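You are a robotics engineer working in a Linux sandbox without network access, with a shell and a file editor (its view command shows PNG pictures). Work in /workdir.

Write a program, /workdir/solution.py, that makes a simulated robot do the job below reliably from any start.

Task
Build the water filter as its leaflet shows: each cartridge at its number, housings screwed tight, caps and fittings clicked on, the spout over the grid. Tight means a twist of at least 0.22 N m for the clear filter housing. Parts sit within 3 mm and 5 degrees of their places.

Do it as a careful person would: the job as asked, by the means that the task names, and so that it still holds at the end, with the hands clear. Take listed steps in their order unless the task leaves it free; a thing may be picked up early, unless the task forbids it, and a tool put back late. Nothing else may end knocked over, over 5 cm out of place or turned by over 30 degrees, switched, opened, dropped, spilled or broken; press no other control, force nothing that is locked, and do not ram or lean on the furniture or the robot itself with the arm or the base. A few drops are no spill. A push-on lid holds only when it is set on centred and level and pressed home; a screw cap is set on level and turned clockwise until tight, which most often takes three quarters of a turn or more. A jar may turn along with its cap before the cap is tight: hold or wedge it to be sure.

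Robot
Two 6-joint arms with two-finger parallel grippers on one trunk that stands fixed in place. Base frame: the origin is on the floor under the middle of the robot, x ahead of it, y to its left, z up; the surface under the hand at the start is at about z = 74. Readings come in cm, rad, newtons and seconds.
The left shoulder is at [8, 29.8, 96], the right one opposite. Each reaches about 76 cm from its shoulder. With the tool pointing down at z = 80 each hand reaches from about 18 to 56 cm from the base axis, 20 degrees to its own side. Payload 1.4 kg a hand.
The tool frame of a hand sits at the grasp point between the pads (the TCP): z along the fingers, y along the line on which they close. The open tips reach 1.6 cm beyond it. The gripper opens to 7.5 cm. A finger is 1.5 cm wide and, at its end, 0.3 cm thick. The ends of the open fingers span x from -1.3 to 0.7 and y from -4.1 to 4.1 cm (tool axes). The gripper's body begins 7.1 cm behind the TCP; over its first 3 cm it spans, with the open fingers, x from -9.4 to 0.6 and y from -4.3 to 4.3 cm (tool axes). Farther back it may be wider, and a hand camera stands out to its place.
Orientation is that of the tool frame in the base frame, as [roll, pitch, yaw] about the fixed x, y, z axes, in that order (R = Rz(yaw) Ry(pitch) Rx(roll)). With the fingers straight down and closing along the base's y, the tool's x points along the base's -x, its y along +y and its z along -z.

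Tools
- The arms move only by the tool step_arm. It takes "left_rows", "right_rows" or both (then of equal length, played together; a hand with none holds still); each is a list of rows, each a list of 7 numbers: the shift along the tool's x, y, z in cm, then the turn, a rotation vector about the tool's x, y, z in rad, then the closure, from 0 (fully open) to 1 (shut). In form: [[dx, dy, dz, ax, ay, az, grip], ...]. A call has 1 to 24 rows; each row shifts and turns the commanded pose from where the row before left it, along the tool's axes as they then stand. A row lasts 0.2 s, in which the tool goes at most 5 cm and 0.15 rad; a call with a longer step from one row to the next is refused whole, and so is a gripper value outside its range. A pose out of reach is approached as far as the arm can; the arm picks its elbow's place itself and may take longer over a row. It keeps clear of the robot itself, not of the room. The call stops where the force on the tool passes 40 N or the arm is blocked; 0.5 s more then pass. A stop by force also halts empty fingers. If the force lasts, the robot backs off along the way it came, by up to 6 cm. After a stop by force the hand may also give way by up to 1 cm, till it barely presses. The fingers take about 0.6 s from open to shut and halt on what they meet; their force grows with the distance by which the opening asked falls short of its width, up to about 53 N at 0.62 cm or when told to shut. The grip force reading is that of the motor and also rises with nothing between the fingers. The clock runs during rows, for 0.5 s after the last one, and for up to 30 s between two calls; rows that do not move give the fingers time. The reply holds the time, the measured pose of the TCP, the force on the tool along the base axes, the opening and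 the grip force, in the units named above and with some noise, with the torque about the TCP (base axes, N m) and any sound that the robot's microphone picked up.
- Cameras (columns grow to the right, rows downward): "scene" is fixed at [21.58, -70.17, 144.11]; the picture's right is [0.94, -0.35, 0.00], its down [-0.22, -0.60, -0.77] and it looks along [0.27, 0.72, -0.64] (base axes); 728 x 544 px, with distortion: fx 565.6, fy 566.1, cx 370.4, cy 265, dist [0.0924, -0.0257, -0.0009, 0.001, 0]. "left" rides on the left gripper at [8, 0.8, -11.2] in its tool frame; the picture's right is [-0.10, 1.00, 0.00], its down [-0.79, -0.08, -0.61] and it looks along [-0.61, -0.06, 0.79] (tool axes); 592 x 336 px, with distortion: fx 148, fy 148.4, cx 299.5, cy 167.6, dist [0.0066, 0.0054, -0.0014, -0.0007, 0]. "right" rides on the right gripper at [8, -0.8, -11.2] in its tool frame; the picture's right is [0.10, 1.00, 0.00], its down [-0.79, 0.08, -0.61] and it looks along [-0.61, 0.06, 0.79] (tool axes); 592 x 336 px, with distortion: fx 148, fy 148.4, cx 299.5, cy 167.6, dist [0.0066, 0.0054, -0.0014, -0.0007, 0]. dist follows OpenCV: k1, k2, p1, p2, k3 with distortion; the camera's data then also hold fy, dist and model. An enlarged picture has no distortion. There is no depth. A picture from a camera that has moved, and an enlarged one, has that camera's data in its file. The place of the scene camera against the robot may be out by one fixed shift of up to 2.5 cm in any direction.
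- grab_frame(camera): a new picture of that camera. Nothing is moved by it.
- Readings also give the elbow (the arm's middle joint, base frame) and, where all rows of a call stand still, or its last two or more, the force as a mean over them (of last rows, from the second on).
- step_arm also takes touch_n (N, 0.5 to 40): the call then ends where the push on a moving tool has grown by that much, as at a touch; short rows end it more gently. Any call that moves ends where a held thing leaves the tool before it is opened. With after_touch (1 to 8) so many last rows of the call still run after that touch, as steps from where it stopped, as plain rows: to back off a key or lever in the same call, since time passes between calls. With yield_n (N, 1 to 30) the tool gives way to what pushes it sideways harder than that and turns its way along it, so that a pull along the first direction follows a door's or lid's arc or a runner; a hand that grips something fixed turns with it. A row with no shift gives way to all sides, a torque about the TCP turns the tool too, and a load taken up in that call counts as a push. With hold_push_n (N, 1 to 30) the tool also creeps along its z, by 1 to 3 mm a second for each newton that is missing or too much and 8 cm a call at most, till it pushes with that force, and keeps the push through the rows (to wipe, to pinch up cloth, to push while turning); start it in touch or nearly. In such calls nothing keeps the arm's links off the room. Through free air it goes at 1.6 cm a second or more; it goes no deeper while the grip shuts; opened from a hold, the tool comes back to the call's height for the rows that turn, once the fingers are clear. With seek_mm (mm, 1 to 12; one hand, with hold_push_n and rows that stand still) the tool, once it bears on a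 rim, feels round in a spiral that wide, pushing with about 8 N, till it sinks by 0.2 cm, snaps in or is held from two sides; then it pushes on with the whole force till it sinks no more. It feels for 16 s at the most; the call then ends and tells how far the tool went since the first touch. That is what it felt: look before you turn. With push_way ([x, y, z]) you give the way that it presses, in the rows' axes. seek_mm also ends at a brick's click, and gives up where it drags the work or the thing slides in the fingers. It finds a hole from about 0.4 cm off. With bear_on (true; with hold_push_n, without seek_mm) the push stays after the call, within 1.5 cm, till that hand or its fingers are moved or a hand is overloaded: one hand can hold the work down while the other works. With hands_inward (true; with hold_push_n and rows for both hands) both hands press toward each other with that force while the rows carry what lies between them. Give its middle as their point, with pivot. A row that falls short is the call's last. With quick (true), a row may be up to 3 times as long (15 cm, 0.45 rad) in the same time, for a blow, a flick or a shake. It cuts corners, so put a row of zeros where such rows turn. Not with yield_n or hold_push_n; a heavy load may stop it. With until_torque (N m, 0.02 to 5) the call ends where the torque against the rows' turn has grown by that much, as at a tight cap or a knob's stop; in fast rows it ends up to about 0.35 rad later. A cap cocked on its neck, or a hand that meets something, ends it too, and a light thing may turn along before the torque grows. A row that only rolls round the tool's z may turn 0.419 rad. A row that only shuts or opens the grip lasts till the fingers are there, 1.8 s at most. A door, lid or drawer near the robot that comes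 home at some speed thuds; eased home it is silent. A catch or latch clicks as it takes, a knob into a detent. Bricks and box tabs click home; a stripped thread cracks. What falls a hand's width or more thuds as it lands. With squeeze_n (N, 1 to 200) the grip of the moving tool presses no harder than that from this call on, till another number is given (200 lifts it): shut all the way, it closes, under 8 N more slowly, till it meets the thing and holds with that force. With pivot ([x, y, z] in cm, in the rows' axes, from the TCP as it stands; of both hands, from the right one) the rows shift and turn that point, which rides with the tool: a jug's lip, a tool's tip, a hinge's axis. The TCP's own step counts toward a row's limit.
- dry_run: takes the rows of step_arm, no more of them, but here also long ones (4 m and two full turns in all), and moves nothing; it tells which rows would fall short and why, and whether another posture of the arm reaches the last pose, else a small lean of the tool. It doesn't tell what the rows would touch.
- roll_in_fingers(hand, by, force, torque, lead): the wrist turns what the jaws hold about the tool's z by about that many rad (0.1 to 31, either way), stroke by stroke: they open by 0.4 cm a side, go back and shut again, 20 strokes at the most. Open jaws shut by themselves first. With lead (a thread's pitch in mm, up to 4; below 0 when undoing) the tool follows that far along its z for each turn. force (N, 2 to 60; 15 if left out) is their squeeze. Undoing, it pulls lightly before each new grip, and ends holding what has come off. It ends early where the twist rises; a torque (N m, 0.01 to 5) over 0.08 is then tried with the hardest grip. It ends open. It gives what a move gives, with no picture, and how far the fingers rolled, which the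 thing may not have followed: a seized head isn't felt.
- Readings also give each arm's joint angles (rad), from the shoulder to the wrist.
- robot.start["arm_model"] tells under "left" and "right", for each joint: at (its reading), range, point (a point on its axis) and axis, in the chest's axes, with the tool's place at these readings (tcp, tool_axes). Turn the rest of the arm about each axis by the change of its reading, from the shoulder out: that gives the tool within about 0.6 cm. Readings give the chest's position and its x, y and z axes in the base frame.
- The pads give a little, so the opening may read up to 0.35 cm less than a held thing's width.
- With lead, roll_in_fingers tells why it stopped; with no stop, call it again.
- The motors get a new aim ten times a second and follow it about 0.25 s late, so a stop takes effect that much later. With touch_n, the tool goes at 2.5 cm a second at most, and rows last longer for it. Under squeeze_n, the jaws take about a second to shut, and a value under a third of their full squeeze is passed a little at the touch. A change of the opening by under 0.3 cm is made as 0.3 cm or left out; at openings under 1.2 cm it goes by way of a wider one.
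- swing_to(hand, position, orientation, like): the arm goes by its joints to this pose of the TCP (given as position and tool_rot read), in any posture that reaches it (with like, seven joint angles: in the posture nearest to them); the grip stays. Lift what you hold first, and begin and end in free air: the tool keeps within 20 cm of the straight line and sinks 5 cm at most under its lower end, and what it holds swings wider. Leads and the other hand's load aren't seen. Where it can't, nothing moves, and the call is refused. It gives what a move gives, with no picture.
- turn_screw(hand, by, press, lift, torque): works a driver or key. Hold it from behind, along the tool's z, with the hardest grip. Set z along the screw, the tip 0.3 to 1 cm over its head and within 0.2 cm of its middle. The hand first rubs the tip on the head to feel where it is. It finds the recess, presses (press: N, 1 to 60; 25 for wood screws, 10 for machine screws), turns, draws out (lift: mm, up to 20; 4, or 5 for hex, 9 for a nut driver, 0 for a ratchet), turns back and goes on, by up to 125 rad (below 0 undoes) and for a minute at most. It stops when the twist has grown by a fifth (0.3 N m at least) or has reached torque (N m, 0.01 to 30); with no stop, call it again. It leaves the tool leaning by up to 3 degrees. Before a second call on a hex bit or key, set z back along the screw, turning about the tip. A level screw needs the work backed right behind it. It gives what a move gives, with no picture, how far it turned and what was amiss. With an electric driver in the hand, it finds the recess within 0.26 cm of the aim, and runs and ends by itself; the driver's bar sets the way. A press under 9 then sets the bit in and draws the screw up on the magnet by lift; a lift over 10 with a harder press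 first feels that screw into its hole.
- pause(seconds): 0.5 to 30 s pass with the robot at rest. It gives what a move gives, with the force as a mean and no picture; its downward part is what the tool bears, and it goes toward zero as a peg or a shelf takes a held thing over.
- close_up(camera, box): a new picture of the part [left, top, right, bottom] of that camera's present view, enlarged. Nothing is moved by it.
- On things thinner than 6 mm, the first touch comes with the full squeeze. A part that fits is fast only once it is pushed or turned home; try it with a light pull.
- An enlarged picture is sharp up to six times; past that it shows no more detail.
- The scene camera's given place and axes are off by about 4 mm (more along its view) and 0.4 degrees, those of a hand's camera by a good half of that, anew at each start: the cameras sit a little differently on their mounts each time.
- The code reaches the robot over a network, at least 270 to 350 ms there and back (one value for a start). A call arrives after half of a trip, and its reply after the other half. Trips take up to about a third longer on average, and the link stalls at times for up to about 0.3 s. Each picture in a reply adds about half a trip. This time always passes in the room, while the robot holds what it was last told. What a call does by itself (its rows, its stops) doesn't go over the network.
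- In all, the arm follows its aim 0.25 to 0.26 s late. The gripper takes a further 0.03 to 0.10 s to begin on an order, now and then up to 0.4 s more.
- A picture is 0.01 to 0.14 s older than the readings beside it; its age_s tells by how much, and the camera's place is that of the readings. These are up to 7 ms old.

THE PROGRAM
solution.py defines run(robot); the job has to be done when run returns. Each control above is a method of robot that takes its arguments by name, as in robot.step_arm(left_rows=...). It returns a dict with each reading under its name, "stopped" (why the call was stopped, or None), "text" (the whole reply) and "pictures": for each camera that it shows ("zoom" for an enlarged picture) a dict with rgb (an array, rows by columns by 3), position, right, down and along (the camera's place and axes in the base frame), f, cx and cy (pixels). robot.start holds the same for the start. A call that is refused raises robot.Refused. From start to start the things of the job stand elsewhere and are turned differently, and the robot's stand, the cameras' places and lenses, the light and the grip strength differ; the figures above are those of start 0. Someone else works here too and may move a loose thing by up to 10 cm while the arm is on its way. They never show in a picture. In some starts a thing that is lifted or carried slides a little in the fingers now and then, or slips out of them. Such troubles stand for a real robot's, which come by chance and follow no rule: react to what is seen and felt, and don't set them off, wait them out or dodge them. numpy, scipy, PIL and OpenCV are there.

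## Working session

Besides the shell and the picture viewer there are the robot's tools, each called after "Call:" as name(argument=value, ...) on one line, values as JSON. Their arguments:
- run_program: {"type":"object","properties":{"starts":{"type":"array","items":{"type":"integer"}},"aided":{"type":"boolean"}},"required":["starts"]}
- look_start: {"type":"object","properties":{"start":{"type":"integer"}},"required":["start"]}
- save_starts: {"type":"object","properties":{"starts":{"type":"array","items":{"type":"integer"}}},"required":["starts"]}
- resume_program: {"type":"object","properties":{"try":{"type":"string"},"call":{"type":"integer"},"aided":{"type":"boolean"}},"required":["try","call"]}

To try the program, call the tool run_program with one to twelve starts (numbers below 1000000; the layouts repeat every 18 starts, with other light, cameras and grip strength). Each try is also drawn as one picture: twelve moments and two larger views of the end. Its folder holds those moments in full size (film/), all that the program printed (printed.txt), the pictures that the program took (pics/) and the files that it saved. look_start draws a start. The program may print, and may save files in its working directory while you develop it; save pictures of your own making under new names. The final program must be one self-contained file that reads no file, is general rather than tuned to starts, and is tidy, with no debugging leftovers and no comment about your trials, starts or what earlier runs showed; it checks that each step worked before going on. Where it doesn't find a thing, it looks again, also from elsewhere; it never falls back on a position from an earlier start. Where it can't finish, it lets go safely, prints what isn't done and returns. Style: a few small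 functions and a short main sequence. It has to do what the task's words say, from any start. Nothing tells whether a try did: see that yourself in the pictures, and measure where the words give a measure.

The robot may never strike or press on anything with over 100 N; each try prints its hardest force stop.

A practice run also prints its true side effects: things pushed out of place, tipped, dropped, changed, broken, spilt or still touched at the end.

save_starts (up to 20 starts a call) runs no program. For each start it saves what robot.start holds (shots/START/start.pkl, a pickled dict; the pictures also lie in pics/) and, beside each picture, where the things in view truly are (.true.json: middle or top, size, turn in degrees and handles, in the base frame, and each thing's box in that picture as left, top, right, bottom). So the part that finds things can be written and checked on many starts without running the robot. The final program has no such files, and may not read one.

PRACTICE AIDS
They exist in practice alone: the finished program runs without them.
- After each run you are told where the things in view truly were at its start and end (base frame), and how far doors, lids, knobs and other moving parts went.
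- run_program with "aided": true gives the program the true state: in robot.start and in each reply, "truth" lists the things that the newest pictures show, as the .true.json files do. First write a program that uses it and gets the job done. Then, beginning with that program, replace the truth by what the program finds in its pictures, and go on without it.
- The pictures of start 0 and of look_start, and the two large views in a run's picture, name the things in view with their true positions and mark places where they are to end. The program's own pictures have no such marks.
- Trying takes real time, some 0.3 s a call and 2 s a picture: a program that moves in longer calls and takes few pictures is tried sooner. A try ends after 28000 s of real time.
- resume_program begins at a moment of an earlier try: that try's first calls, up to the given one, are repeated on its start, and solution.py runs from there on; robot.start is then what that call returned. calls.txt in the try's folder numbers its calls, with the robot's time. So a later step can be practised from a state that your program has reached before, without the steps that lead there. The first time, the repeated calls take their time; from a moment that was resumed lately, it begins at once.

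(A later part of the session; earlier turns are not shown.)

```bash
cd /workdir; cat src/g_calibration.py src/h_planning.py src/i_job.py src/j_handling.py
```

```text
# ---------------------------------------------------------------- calibration

def find_base(arm):
    """The base as one uncalibrated hand camera sees it from where it is, or None."""
    view = arm.picture([130, 0, 470, 193])
    tint = view.tints
    white = (norm(tint[..., :2] - (.16, .1), axis=2) < .08) & (tint[..., 2] > -.1)
    white = cv2.GaussianBlur(white.astype(np.float32), (0, 0), 3)
    inner = np.array([(x, y, 0) for x in np.linspace(-7.5, 7.5, 6) for y in np.linspace(-12, 12, 8)])
    outer = np.array([(x, y, 0) for x in np.linspace(-12, 12, 7) for y in np.linspace(-16, 16, 9)
                      if abs(x) > 11 or abs(y) > 15])

    def score(frames):
        return sample(white, view.pixels(frames, inner)).mean(1) - sample(white, view.pixels(frames, outer)).mean(1)

    places = np.array([(x, y, TABLE + BASE_HEIGHT) for x in range(26, 70, 2) for y in range(-30, 30, 2)])
    frames = (pose(places)[:, None] @ spin('z', np.linspace(-.6, .6, 7))).reshape(-1, 4, 4)
    frames, _ = climb(score, frames[np.argsort(-score(frames))[:40:5]], doubt(np.eye(4), (1, 1, 0), (0, 0, .1)))
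    for frame in frames[:4]:
        spread = np.hstack([doubt(inv(frame) @ arm.camera, 1, .03), doubt(np.eye(4), 1, .04)])
        close = arm.zoom(apply(frame, BASE.points), 3)
        fit = locate(close, BASE, frame, spread)
        fit = locate(close, BASE, fit.frame, spread / 3)
        if fit.support > .55:
            return fit.frame
    return None


def sight_base(arm, base, shift, turn):
    """What one picture of the base tells about the arm: its angles, the base from the camera, and a weight."""
    view = arm.zoom(apply(base, BASE.points), 1 + 2 * shift)
    wrist = inv(base) @ arm.tool @ pose((-4, 0, -15))
    spread = doubt(wrist, shift, turn)
    fit = locate(view, BASE, base, spread)
    fit = fit if fit.support > .6 else locate(view, BASE, fit.frame, spread / 2)
    if fit.support < .55 or fit.found < 200:
        return None
    play = doubt(wrist, .08, .004)
    return arm, arm.bent, inv(arm.camera) @ fit.frame, inv(np.linalg.cholesky(9 * inv(fit.certainty) + play @ play.T))


def adjust(arms, mounts, sights, base):
    """Sets the joint offsets, shoulder shift and camera mount that bring all sights to one base; gives that."""
    likely = np.r_[9, 9, 1, np.tile([.02, .02, .02, .05, .04, .04, .4, .3, .3, .05, .05, .1, .004, .004, .004], 2)]

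    def misses(values):
        frame = pose((*values[:2], 0)) @ base @ spin('z', values[2])
        out = [values / likely]
        for arm, own in zip(arms, values[3:].reshape(2, -1)):
            arm.offsets, arm.shift, arm.mount = own[:6], own[6:9], mounts[arm] @ exp(own[9:])
            mine = [sight[1:] for sight in sights if sight[0] is arm]
            if mine:
                angles, seen, weights = map(np.array, zip(*mine))
                error = log(inv(frame) @ arm.place(angles + arm.offsets) @ arm.mount @ seen)
                out.append((weights @ error[..., None]).ravel())
        return np.concatenate(out)

    values = least_squares(misses, np.zeros(len(likely)), x_scale=likely, loss='soft_l1', f_scale=3).x
    misses(values)
    return pose((*values[:2], 0)) @ base @ spin('z', values[2])


def level(frame, height):
    """The frame set upright at this height."""
    return pose((*frame[:2, 3], height), (0, 0, np.arctan2(frame[1, 0], frame[0, 0])))


def park(arm):
    arm.follow([arm.solve(arm.over(.7, 22, 102, .15))])


def calibrate(arms):
    """Finds the base, and calibrates both arms by looking at it from several postures; gives the base's pose."""
    base, sights, mounts = None, [], {arm: arm.mount for arm in arms}
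    for arm in arms:
        arm.grip(FULL_OPENING)
        arm.follow([arm.solve(arm.over(arm.joints[0] * arm.side, 26, 103, .15))])
    for arm in arms:
        park(arm)
    for arm in arms:
        for x, y in [(46, 3) if base is None else base[:2, 3], (38, 10), (38, -8), (56, -8), (56, 10)]:
            arm.overlook(x, y)
            mount = arm.find_fingers()
            arm.mount = mounts[arm] = mounts[arm] if mount is None else mount
            seen = find_base(arm)
            if seen is not None:
                break
        else:
            raise Setback('the base is not found')
        sights.append(sight_base(arm, seen, .2, .01))
        base = adjust(arms, mounts, [s for s in sights if s], level(seen, TABLE + BASE_HEIGHT) if base is None else base)
        for joints in calibration_postures(arm, base):
            arm.follow([joints])
            sights.append(sight_base(arm, base, .5, .025))
            base = adjust(arms, mounts, [s for s in sights if s], base)
        park(arm)
    return base, sights


def calibration_postures(arm, base):
    """Varied postures above all parts, in which the base lies in the free part of the picture."""
    count = 4000
    tools = np.array([arm.over(*values) for values in RANDOM.uniform((-1.1, 26, 96, 0, 0), (0, 52, 102, .8, 0), (400, 5))])
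    tools = (tools[:, None] @ exp(RANDOM.uniform(-1, 1, (400, count // 400, 6)) * (0, 0, 0, .5, 0, 1.4))).reshape(-1, 4, 4)
    joints = arm.solve(tools)
    at = View(arm.lens, np.eye(4)).pixels(inv(tools @ arm.mount) @ base, [(0, 0, 0)])[:, 0]
    behind = apply(inv(base), tools[:, :3, 3])[:, 0] > 0
    joints = joints[(arm.room(joints) > .1) & (abs(at - (300, 95)) < (70, 30)).all(1) & ~behind]
    chosen = [arm.joints]
    while len(chosen) < 6 and len(joints):
        chosen.append(joints[norm(joints[:, None] - chosen, axis=2).min(1).argmax()])
    return sorted(chosen[1:], key=lambda angles: angles[5])
# ---------------------------------------------------------------- keeping clear

def gripper_balls():
    """Balls that fill the gripper: centre, radius with a margin, and the side of the finger that each rides on."""
    balls = [(x, y, -8.6, 1.5, 0) for x in (-7.9, -5.6, -3.2, -.9) for y in (-3.1, -1, 1, 3.1)]
    balls += [(-4.4, 0, -12, 3.2, 0), (-4.4, 0, -15.5, 4, 0), (-4.4, 0, -19.5, 4.5, 0),
              (1.5, 0, -13, 1.4, 0), (5, 0, -13, 1.4, 0), (8.6, .5, -12, 2, 0), (8.6, -.5, -12, 2, 0)]
    for z in (1.4, .7, -.1, -1, -2, -3.1, -4.3, -5.6):
        back, thick = (np.interp(-z, -FINGER_SECTIONS[:, 0], FINGER_SECTIONS[:, i]) for i in (1, 2))
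        balls += [(x, side * thick / 2, z, thick / 2, side) for side in (-1, 1)
                  for x in np.linspace(back + thick / 2, .63 - thick / 2, 3 if z > -.5 else 5)]
    balls = np.array(balls)
    return balls[:, :3], balls[:, 3] + .03 * norm(balls[:, :3] - (0, 0, 1.4), axis=1), balls[:, 4]


BALLS, BALL_RADII, BALL_SIDES = gripper_balls()


def gaps(points, radii, bodies, floor=TABLE):
    """For each set of balls, its distance from the table and the bodies, up to 3 cm."""
    flat, radii = points.reshape(-1, 3), np.broadcast_to(radii, points.shape[:-1]).ravel()
    gap = np.minimum(flat[:, 2] - floor - radii, 3)
    for body in bodies:
        corners = apply(body.frame, body.shape.skin)
        near = np.flatnonzero(flat[:, 2] - radii < corners[:, 2].max() + 3.5)
        near = near[norm(flat[near] - body.middle, axis=1) - radii[near] < body.shape.radius + 3]
        gap[near] = np.minimum(gap[near], body.shape.distance(apply(inv(body.frame), flat[near])) - radii[near])
    return gap.reshape(points.shape[:-1]).min(-1)


def clearance(tools, openings, bodies, floor=TABLE):
    """The gripper's distance from the table and the bodies at these poses."""
    balls = BALLS + np.multiply.outer(np.multiply.outer(openings, BALL_SIDES / 2), (0, 1, 0))
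    return gaps(apply(tools, balls), BALL_RADII, bodies, floor)


def raised(tools, height):
    return pose(np.multiply.outer(height, UP)) @ tools


def backed(tools, distance=3.5):
    """The poses from which the open fingers come to these: up and back."""
    return pose(distance * unit(UP - tools[..., :3, 2])) @ tools


def travel(arm, tool, bodies, speed=1.):
    """Moves to a pose, as high over the bodies as the hand and its load need."""
    ends, paths = np.array([arm.tool, tool]), []
    for height in ends[:, 2, 3].max() + np.array([0, 3, 6, 10, 14, 19, 25]):
        tops = raised(ends, height - ends[:, 2, 3])
        tops = np.clip(arm.solve(tops), LOW + arm.offsets + .04, HIGH + arm.offsets - .04)
        corners = [arm.joints, *tops, arm.solve(tool)]
        path = np.vstack([np.linspace(a, b, 13)[1:] for a, b in zip(corners, corners[1:])])
        tools = arm.place(path)
        gap = clearance(tools, arm.opening, bodies)
        if arm.load:
            gap = np.minimum(gap, gaps(apply(tools @ arm.load.frame, arm.load.shape.skin), .3, bodies))
        away = [norm(tools[:, :3, 3] - end[:3, 3], axis=1) for end in ends]
        needed = np.minimum(np.minimum(gap[0] + .15 * away[0], gap[-1] + .15 * away[1]) - .3, 2.5)
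        paths.append((min((gap - needed).min(), 0), -height, ndimage.uniform_filter1d(path, 3, 0, mode='nearest')))
        if paths[-1][0] == 0:
            break
    path = np.vstack([max(paths, key=lambda option: option[:2])[2][:-1], corners[-1]])
    if arm.follow(path, speed) or arm.miss(tool) > 3:
        raise Setback('the arm did not get there')


def viewpoints(arm, point, bodies, count):
    """Tool poses from which the camera has a free, close view of a point, from ways far apart."""
    ways = unit(RANDOM.normal(size=(3000, 3)) * (1, 1, .3) + 1.2 * UP)
    eyes = point + ways * RANDOM.uniform(21, 32, (len(ways), 1))
    turns = np.cross(UP, -ways)
    turns = unit(turns) * np.arccos(-ways[:, 2:])
    cameras = pose(eyes, turns) @ spin('z', RANDOM.uniform(-PI, PI, len(ways))) @ spin('x', -.45)
    tools = cameras @ inv(arm.mount)
    good = np.flatnonzero((arm.room(arm.solve(tools)) > .1) & (ways[:, 2] > .55))
    good = good[clearance(tools[good], FULL_OPENING, bodies) > 2.5]
    hidden = np.any([body.hides(eyes[good], point + 1.5 * UP, .5) for body in bodies], 0)
    chosen, last = [], arm.joints
    while len(chosen) < count and len(good):
        apart = np.min([np.ones(len(good))] + [norm(ways[good] - ways[i], axis=1) for i in chosen], 0)
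        cost = .5 * norm(arm.solve(tools[good]) - last, axis=1) + 3 * hidden + norm(eyes[good] - point, axis=1) / 20
        chosen.append(good[(cost - 4 * np.minimum(apart, .7)).argmin()])
        last = arm.solve(tools[chosen[-1]])
    return tools[chosen]


# ---------------------------------------------------------------- choosing grasps

class Grasps:
    """The ways to hold a kind of thing: the tool's pose in its frame, the width held and a cost.

    pinches: the point between the pads, the turn of the closing line about z, the width and a cost for each.
    """

    def __init__(self, kind, pinches, depths=(1.1, .4)):
        tilts = np.radians(np.arange(-133, 134, 7))
        rows = [(pose(at, (0, 0, turn)) @ spin('y', PI + tilt) @ pose((0, 0, -depth)), width, cost + .3 * depth)
                for at, turn, width, cost in pinches for tilt in tilts for depth in depths]
        frames, widths, costs = map(np.array, zip(*rows))
        fits = clearance(frames, widths + 1, [Body(kind, pose())], -np.inf) > .2
        self.kind, self.frames, self.widths, self.costs = kind, frames[fits], widths[fits], costs[fits]

    def costs_at(self, arm, frame, bodies, lift, among=True):
        """For each grasp the cost of using it on the thing at this pose, and the turn of the thing that is best."""
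        tools = frame @ self.kind.twins[:, None] @ self.frames
        openings = np.broadcast_to(np.minimum(self.widths + 1.3, FULL_OPENING), tools.shape[:2])
        stops = tools, backed(tools), raised(tools, lift)
        room = np.min([arm.room(arm.solve(stop)) for stop in stops], 0)
        gap = np.where((room > .04) & among, 3., -1.)
        for others, stop in (([], tools), (bodies, tools), (bodies, stops[1]), (bodies, stops[2])):
            open_yet = gap > 0
            gap[open_yet] = np.minimum(gap[open_yet], clearance(stop[open_yet], openings[open_yet], others))
        costs = (3 * np.maximum(1 - gap / .7, 0) ** 2 + 3 * np.maximum(1 - room / .3, 0) ** 2
                 + (1 + tools[..., 2, 2]) + abs(tools[..., 2, 1]) + abs(arm.solve(tools)[..., 5]) / 5
                 + norm(tools[..., :2, 3] - (6, 30 * arm.side), axis=-1) / 30)
        costs[gap <= 0] = np.inf
        return costs.min(0), costs.argmin(0)


class Carry:
    """One carry of a thing: the arm, the grasp, and the thing's poses before and after, turned as it is held."""

    def __init__(self, arm, grasps, index, start, end, last):
        self.arm, self.grasp, self.width = arm, grasps.frames[index], grasps.widths[index]
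        self.start, self.end, self.last = start, end, last


def plan(arms, grasps, start, goal, lift, bodies, stations):
    """The first carry of the cheapest way to take a thing to its goal, by way of stations where need be."""
    def rate(frame, height, among=(True, True)):
        return map(np.array, zip(*[grasps.costs_at(arm, frame, bodies, height, only) for arm, only in zip(arms, among)]))

    (first, first_turns), (last, last_turns) = rate(start, 3), rate(goal, lift)
    ends, costs, turns = [goal], last[None], last_turns[None]
    onward = np.zeros(1)
    if (first + grasps.costs + last).min() > 9:
        ends += stations()
        rates = [tuple(rate(frame, 3, np.isfinite(first) | np.isfinite(last))) for frame in ends[1:]]
        costs, turns = (np.array([own, *[pair[i] for pair in rates]]) for i, own in enumerate((last, last_turns)))
        onward = np.r_[0, np.full(len(rates), np.inf)]
        for _ in range(2):
            holding = (costs + onward[:, None, None]).min(0) + grasps.costs
            onward[1:] = 2 + (costs[1:] + holding).min((1, 2))
    totals = first + grasps.costs + costs + onward[:, None, None]
    end, arm, index = np.unravel_index(totals.argmin(), totals.shape)
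    if not np.isfinite(totals.min()):
        raise Setback('there is no way to carry it')
    twins = grasps.kind.twins
    carry = Carry(arms[arm], grasps, index, start @ twins[first_turns[arm, index]], ends[end] @ twins[turns[end, arm, index]],
                  end == 0)
    carry.total = totals.min(); carry.parts = (first[arm, index], costs[end, arm, index], onward[end])
    return carry
# ---------------------------------------------------------------- the job

def round_pinches(*levels, turns=(0,)):
    return [((0, 0, height), turn, width, cost) for height, width, cost in levels for turn in turns]


PINCHES = {
    RING: round_pinches((.25, 5.9, 0)),
    **{kind: round_pinches((8.2, 3.8, 0), (6.5, 3.8, .3)) for kind in CARTRIDGES},
    CAP: round_pinches((.8, 3, 0)),
    HOUSING: round_pinches((9.8, 5.76, 0), (7.8, 5.6, .5), (5.8, 5.6, 1)),
    DISH: [((0, y, 1.1), PI / 2, 5.55, abs(y) / 4) for y in (-2, 0, 2)] + [((0, 4.14, 1.1), 0, .22, 1),
                                                                           ((0, -4.14, 1.1), 0, .22, 1)],
    GRID: [((0, y, 1.9), PI / 2, 4.7, abs(y) / 4) for y in (-2, 0, 2)],
    KNOB: round_pinches((1.4, 3, 0)),
    ELBOW: [((0, -.62, 2.12), turn + off, 3.44, .3) for turn in (0, PI) for off in (-.2, 0, .2)] + round_pinches((1.9, 2.2, 0), turns=(PI / 2, -PI / 2))
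    + round_pinches((.8, 2.2, .5), turns=circle(12)),
    SPOUT: round_pinches((1.6, 3.26, 0), (4.6, .96, 1), (7, .96, 1.5), turns=circle(24))}
STEPS = [*[(RING, (x, y, .6), 2.8) for x, y, _ in NECKS],
         *[(kind, neck, 3.6) for kind, neck in zip(CARTRIDGES, NECKS)],
         *[(CAP, (x, y, 9.4), 1.5) for x, y, _ in NECKS],
         *[(HOUSING, (x, y, .4), 11.5) for x, y, _ in NECKS],
         (DISH, DISH_FRAME, 1.2), (GRID, (*DISH_FRAME[:2], .24), 2.2),
         (KNOB, KNOB_STUB, 2), (ELBOW, ELBOW_STUB, 2), (SPOUT, SPOUT_STUB, 2)]
SURROUNDINGS = Shape(Solid('black', block(70, 20, -BASE_HEIGHT, 6, (0, -54.5, 0))),
                     Solid('black', block(70, 20, -BASE_HEIGHT, 16, (0, 59, 0))))


def stations(kind, base, bodies):
    """Free places where a thing may be set down to be taken anew."""
    spots = base @ pose([(x, y, -BASE_HEIGHT) for x in range(-21, 12, 5) for y in range(-36, 37, 6)])
    spots = spots[gaps(spots[:, None, :3, 3] + 4 * UP, 0, bodies) > 2.9]
    rests = kind.rests[kind is SPOUT:]
    frames = (spots[:, None, None] @ spin('z', circle(12))[:, None] @ rests).reshape(-1, 4, 4)
    frames = frames[gaps(apply(frames, kind.skin), 0, bodies, -np.inf) > 2]
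    frames = list(distinct(kind, RANDOM.permutation(frames), 3, 100))
    if kind is ELBOW:
        frames += list(base @ pose((-6.8, -7.8, 0)) @ spin('z', circle(12)))
    if kind is SPOUT:
        frames += list(base @ pose((*SPOUT_STUB[:2], .3)) @ spin('z', circle(12)))
    return frames
# ---------------------------------------------------------------- handling

class Bench:
    """The arms and all that is known about the table."""

    def __init__(self, arms, base, things):
        self.arms, self.base, self.things = arms, Body(BASE, base), things
        self.working = None

    def bodies(self, without=None):
        return [self.base, Body(SURROUNDINGS, self.base.frame), *(body for body in self.things if body is not without)]

    def use(self, arm):
        """Gets the other arm out of the way."""
        if self.working not in (None, arm):
            travel(self.working, self.working.over(.7, 22, 102, .15), self.bodies())
        self.working = arm


def inspect(bench, part):
    """Finds the part's pose from two close views."""
    arm = min(bench.arms, key=lambda arm: abs(part.middle[1] - 30 * arm.side) - 8 * (arm is bench.working))
    bench.use(arm)
    views = []
    for tool in viewpoints(arm, part.middle, bench.bodies(part), 2):
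        travel(arm, tool, bench.bodies())
        views.append(arm.zoom(apply(part.frame, part.shape.skin), 2))
    fit = find(part.shape, views, bench.bodies(part), part.middle[:2], part.shape.radius + 2)
    trace('inspect', fit, views, part.shape, part.frame)
    part.frame = fit.frame


def pick(bench, part, carry, squeeze):
    arm, kind = carry.arm, part.shape
    bench.use(arm)
    arm.grip(carry.width + 1.5)
    travel(arm, backed(carry.start @ carry.grasp), bench.bodies())
    view = arm.zoom(apply(carry.start, kind.skin), 1.2, bench.bodies(part))
    fit = locate(view, kind, carry.start, resting(kind, carry.start, .25, .03))
    trace('hover', fit, [view], kind, carry.start)
    arm.line(fit.frame @ carry.grasp)
    arm.settle(fit.frame @ carry.grasp, .15, 2)
    arm.load = Body(kind, inv(arm.tool) @ fit.frame)
    arm.grip(0, squeeze)
    trace('gripped', arm.opening, carry.width, log(arm.load.frame @ carry.grasp))
    arm.line(raised(arm.tool, 3))


def look_at_load(arm, bodies, shift=.15, turn=.04):
    kind, guess = arm.load.shape, arm.tool @ arm.load.frame
    view = arm.zoom(apply(guess, kind.skin), 1, bodies)
    guess = arm.tool @ arm.load.frame
    fit = locate(view, kind, guess, doubt(inv(arm.load.frame) @ pose((0, 0, .8)), shift, turn))
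    trace('load', fit, [view], kind, guess)
    arm.load.frame = inv(arm.tool) @ fit.frame


def look_at_base(bench, arm, point, without):
    load = [Body(arm.load.shape, arm.tool @ arm.load.frame)] if arm.load else []
    near = BASE.points[norm(apply(bench.base.frame, BASE.points) - point, axis=1) < 13]
    view = arm.zoom(apply(bench.base.frame, near), .5, [*load, *bench.bodies(without)[2:]])
    fit = locate(view, BASE, bench.base.frame, doubt(inv(bench.base.frame) @ arm.tool, .2, .008))
    trace('base', fit, [view], BASE, bench.base.frame)
    return fit.frame


def aim(bench, part, carry, lift):
    """Brings the load to this height over its place; gives that place as the hand's camera sees it."""
    arm = carry.arm
    travel(arm, raised(carry.end, lift) @ inv(arm.load.frame), bench.bodies(part), .8)
    look_at_load(arm, bench.bodies(part))
    end = look_at_base(bench, arm, carry.end[:3, 3], part) @ inv(bench.base.frame) @ carry.end
    arm.settle(raised(end, lift) @ inv(arm.load.frame))
    return end


def release(arm, width):
    arm.grip(width + 1.2)
    arm.load = None
    arm.line(backed(arm.tool))
```

```bash
cd /workdir; cat dev/harness.py dev/dv.py dev/show.py dev/build.py dev/x2.py dev/f1.py; ls runs/011_start17 runs/011_start17/*/ | head -100
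```

```text
import pickle,time,sys
np.set_printoptions(precision=3,suppress=True,linewidth=200)
class Logged:
    def __init__(s,robot,first=0): s._r=robot;s.start=robot.start;s.Refused=robot.Refused;s.n=first;s.log=[];s.t=robot.start.get('time_s',0)
    def __getattr__(s,name):
        f=getattr(s._r,name)
        def call(**k):
            s.n+=1;r=f(**k);s.t=r.get('time_s',s.t)
            s.log.append((s.n,name,k,{a:b for a,b in r.items() if a not in('pictures','truth')}));s.last=r
            return r
        return call
def _named():
    return {id(v):k for k,v in globals().items() if k.isupper() and type(v).__name__ in('Shape','Kind')}|{id(v):f'CARTRIDGES[{i}]' for i,v in enumerate(CARTRIDGES)}
def save(path,obj):
    names=_named()
    class P(pickle.Pickler):
        def persistent_id(s,o):
            if isinstance(o,Logged): return 'robot'
            if isinstance(o,type) and o.__name__ in globals() and globals()[o.__name__] is o: return o.__name__
            return names.get(id(o))
    with open(path,'wb') as f: P(f).dump(obj)
def load(path,robot=None):
    class U(pickle.Unpickler):
        def persistent_load(s,k): return robot if k=='robot' else eval(k)
    with open(path,'rb') as f: return U(f).load()
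SHOTS=[];LOG=[]
def say(*a):
    t=' '.join(str(np.round(x,2)) if isinstance(x,(float,np.ndarray,np.floating)) else str(x) for x in a);LOG.append(t)
    with open('trace.txt','a') as f: f.write(t+'\n')
def shot(view,items,label=''):
    im=view.rgb.copy()
    for shape,frame in items:
        P,n=view.outline(shape,frame)
        for u in view.pixels(frame,P): cv2.circle(im,tuple(int(a) for a in np.round(u*16)),14,(255,0,255),-1,cv2.LINE_AA,4)
    cv2.putText(im,f'{len(SHOTS)} {label}',(4,18),0,.6,(255,255,0),2);cv2.imwrite(f'shot{len(SHOTS):03d}.jpg',im[...,::-1]);SHOTS.append(label)
def trace(tag,*a):
    if a and isinstance(a[0],Fit):
        fit,views,shape,guess=a;m=apply(guess,[shape.middle])[0];d=apply(fit.frame,[shape.middle])[0]-m
        say(f'  {tag} #{len(SHOTS)} {getattr(shape,"name","")} sup {fit.support:.2f} n {fit.found:.0f}',*([f'ov {fit.overlap:.2f}'] if hasattr(fit,'overlap') else []),'d',np.round(d*10,1),'mm tilt',np.degrees(np.arccos(np.clip(fit.frame[:3,2]@guess[:3,2],-1,1))).round(1))
        for v in views: shot(v,[(shape,fit.frame)],tag)
    else: say(' ',tag,*a)
def state(arm,goal=None):
    r=arm.reply;n=arm.name;s=[l for l in r['text'].split('\n') if not l.startswith(('left_','right_','chest','time_s','left joints','right joints'))]
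    d=[] if goal is None else ['off',np.round((arm.tool@(arm.load.frame if arm.load else np.eye(4))-goal)[:3,3]*10,1)]
    say('   c',arm.robot.n,'t',r['time_s'],*d,'F',r[n+'_ft_force'],'Tz',r[n+'_ft_torque'][2],'w',arm.opening,r[n+'_finger_force'],'|',*s)
import os;os.environ["OMP_NUM_THREADS"]=os.environ["OPENBLAS_NUM_THREADS"]="1"
import sys,pickle,json,time;sys.path.insert(0,'/workdir/dev')
import build as _b;_b.build()
from sol import *
from sheet import sheet
np.set_printoptions(precision=3,suppress=True,linewidth=200)
def campose(p):
    T=np.eye(4);u,_,v=np.linalg.svd(np.array([p['right'],p['down'],p['along']]).T);T[:3,:3]=u@v;T[:3,3]=p['position'];return T
def toolof(r,hand):
    T=np.eye(4);T[:3,:3]=Rotation.from_euler('xyz',r[hand+'_tool_rot']).as_matrix();T[:3,3]=r[hand+'_position'];return T
def draw(view,items,z=1,im=None,col=(255,0,255)):
    im=cv2.resize(view.rgb,None,fx=z,fy=z,interpolation=cv2.INTER_CUBIC) if im is None else im
    for shape,frame in items:
        P,n=view.outline(shape,frame)
        for u in (view.pixels(frame,P)+.5)*z-.5: cv2.circle(im,tuple(int(a) for a in np.round(u*16)),11,col,-1,cv2.LINE_AA,4)
    return im
def truth(s):
    out={}
    for c in('scene','left','right'):
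        t=json.load(open(f'/workdir/shots/{s%18}/pics/000_{c}.true.json'));t=t if isinstance(t,list) else t.get('things',t)
        for x in t: out[tuple(x['centre'])]=x
    return list(out.values())
def rundir(s): return f'/workdir/runs/{"009" if s in (0,1,2,4,5,6,7,8) else "010"}_start{s}'
def survey(s): return load(rundir(s)+'/survey.pkl')
def ortho(views,x0,x1,y0,y1,z,k=10,how='near'):
    X,Y=np.meshgrid(np.arange(x1,x0,-1/k),np.arange(y1,y0,-1/k),indexing='ij');P=np.dstack([X,Y,X*0+z]);best=np.full(X.shape,-1.);im=np.zeros(X.shape+(3,),np.uint8)
    for v in views:
        at=v.pixels(np.eye(4),P);ok=((at>0)&(at<v.size-1)).all(-1);w=np.where(ok,unit(v.camera[:3,3]-P)[...,2],-2)
        c=sample(v.rgb,at);m=w>best;im[m]=c[m];best[m]=w[m]
    return im
import sys,cv2,glob
sys.path.insert(0,'/workdir/dev');from sheet import sheet
d=sorted(glob.glob(f'/workdir/runs/{sys.argv[1]}*'))[-1] if sys.argv[1]!='last' else sorted(glob.glob('/workdir/runs/*'))[-1]
ids=[]
for a in sys.argv[2].split(','): ids+=list(range(int(a.split('-')[0]),int(a.split('-')[-1])+1))
w=int(sys.argv[3]) if len(sys.argv)>3 else 400
ims=[cv2.imread(f'{d}/shot{i:03d}.jpg') for i in ids];sheet([i[...,::-1] for i in ims if i is not None],cols=min(len(ims),1600//w),size=(w,int(w*.568)))
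import glob,sys
def build(extra=None,path='/workdir/dev/sol.py',harness=True):
    t='\n\n'.join(open(f).read().strip('\n')+'\n' for f in sorted(glob.glob('/workdir/src/?_*.py')))
    if harness: t+='\n\n'+open('/workdir/dev/harness.py').read()
    if extra: t+='\n\n'+open(extra).read()
    import os
    open(path+str(os.getpid()),'w').write(t);os.replace(path+str(os.getpid()),path)
if __name__=='__main__':
    build()
    if len(sys.argv)>1: build(None if sys.argv[1]=='final' else sys.argv[1],'/workdir/solution.py',sys.argv[1]!='final')
SURVEY=[(-.9,46,.3),(-.75,33,.1),(-.45,48,.25),(-.25,32,.1),(0,46,.25),(.3,33,.15),(.3,44,.3)]
def run(robot):
    robot=Logged(robot)
    arms=[Arm(robot,n) for n in('left','right')]
    base,sights=calibrate(arms)
    views=[]
    for a in arms:
        for x,y in ((6,-6),(-14,-6),(-14,12),(8,14),(10,30),(-2,40),(-16,32)):
            a.overlook(base[0,3]+x,base[1,3]+y*a.side);views.append(a.picture(TABLE_VIEW))
        park(a)
    scene=robot.close_up(camera='scene',box=[150,80,640,544])['pictures']['zoom']
    print('base',base[:2,3],log(base)[5].round(3),[s is not None for s in sights].count(True),'call',robot.n)
    for v in views: v.blockers=[]
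    save('survey.pkl',dict(arms=arms,base=base,views=views,scene=scene,call=robot.n))
exec(open('/workdir/dev/dv.py').read())
G=pickle.load(open('/workdir/dev/gauge.pkl','rb'))
ORDER=[LEAFLET,CARTRIDGES[2],RING_RACK,SPOUT_RACK]+[CAP]*3+[HOUSING]*3+[CARTRIDGES[1],CARTRIDGES[0],GRID,DISH,KNOB,SPOUT,ELBOW]+[RING]*3
def go(s):
    S=survey(s);T=truth(s);views=S['views'];b=S['base'];known=[Body(BASE,b)];t=time.process_time();line=[]
    for v in views:
        a=S['arms'][0 if views.index(v)<7 else 1];tool=v.camera@inv(a.mount)
        v.blockers=[Body(FINGERS[k],tool@pose((0,k*3.75,0))) for k in(-1,1)]
    for kind in ORDER:
        f=find(kind,views,known,b[:2,3]+(1,3),np.array((27,47)))
        if f is None: line.append(kind.name+' NONE');continue
        known.append(Body(kind,f.frame));m=known[-1].middle
        c=[x for x in T if all(w in x['name'] for w in kind.name.split()) and 'rack' not in kind.name]
        e=min([norm(apply(G[s],[x['centre']])[0]-m) for x in c],default=-1)
        line.append(f'{kind.name[:3]} {'' if e<0 else round(e*10)}/{f.support*100:.0f}/{f.overlap*100:.0f}'+('!!' if e>1 else ''))
    print(s,f'{time.process_time()-t:.0f}s',' '.join(line),flush=True)
    save(f'/workdir/dev/found{s}.pkl',known)
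for s in map(int,sys.argv[1:]): go(s)
runs/011_start17:
calls.txt
film
film.png
pics
printed.txt
shot000.jpg
shot001.jpg
shot002.jpg
shot003.jpg
shot004.jpg
shot005.jpg
shot006.jpg
shot007.jpg
shot008.jpg
shot009.jpg
shot010.jpg
shot011.jpg
shot012.jpg
shot013.jpg
shot014.jpg
shot015.jpg
shot016.jpg
shot017.jpg
shot018.jpg
shot019.jpg
shot020.jpg
shot021.jpg
shot022.jpg
shot023.jpg
solution.py
state.pkl
trace.txt

runs/011_start17/film/:
00_0s.png
01_19s.png
02_40s.png
03_71s.png
04_93s.png
05_111s.png
06_134s.png
07_159s.png
08_187s.png
09_234s.png
10_278s.png
11_310s.png

runs/011_start17/pics/:
093_zoom.json
093_zoom.png
096_zoom.json
096_zoom.png
098_zoom.json
098_zoom.png
102_zoom.json
102_zoom.png
110_zoom.json
110_zoom.png
112_zoom.json
112_zoom.png
123_zoom.json
123_zoom.png
125_zoom.json
125_zoom.png
129_zoom.json
129_zoom.png
131_zoom.json
131_zoom.png
133_zoom.json
133_zoom.png
137_zoom.json
137_zoom.png
145_zoom.json
145_zoom.png
146_zoom.json
146_zoom.png
157_zoom.json
157_zoom.png
159_zoom.json
159_zoom.png
163_zoom.json
163_zoom.png
165_zoom.json
165_zoom.png
168_zoom.json
168_zoom.png
171_zoom.json
171_zoom.png
179_zoom.json
179_zoom.png
180_zoom.json
180_zoom.png
191_zoom.json
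191_zoom.png
193_zoom.json
193_zoom.png
197_zoom.json
197_zoom.png
```

```bash
cd /workdir; python dev/show.py 011 0-11 533; cp pics/a.png pics/a1.png; python dev/show.py 011 12-23 533; cat dev/sheet.py; tail -20 runs/011_start17/printed.txt | cut -c1-300
```

```text
import cv2,numpy as np
def sheet(ims,path='/workdir/pics/a.png',cols=3,size=(592,336),labels=None):
    out=[]
    for i,im in enumerate(ims):
        s=min(size[0]/im.shape[1],size[1]/im.shape[0]);r=cv2.resize(np.ascontiguousarray(im),None,fx=s,fy=s,interpolation=cv2.INTER_AREA if s<1 else cv2.INTER_CUBIC) if s!=1 else im
        t=np.zeros((size[1],size[0],3),np.uint8);r=r[:size[1],:size[0]];t[:r.shape[0],:r.shape[1]]=r[...,::-1]
        if labels: cv2.putText(t,str(labels[i]),(4,16),0,.5,(0,255,255),1)
        out.append(t)
    while len(out)%cols: out.append(np.zeros_like(out[0]))
    cv2.imwrite(path,np.vstack([np.hstack(out[i:i+cols]) for i in range(0,len(out),cols)]))
162
```

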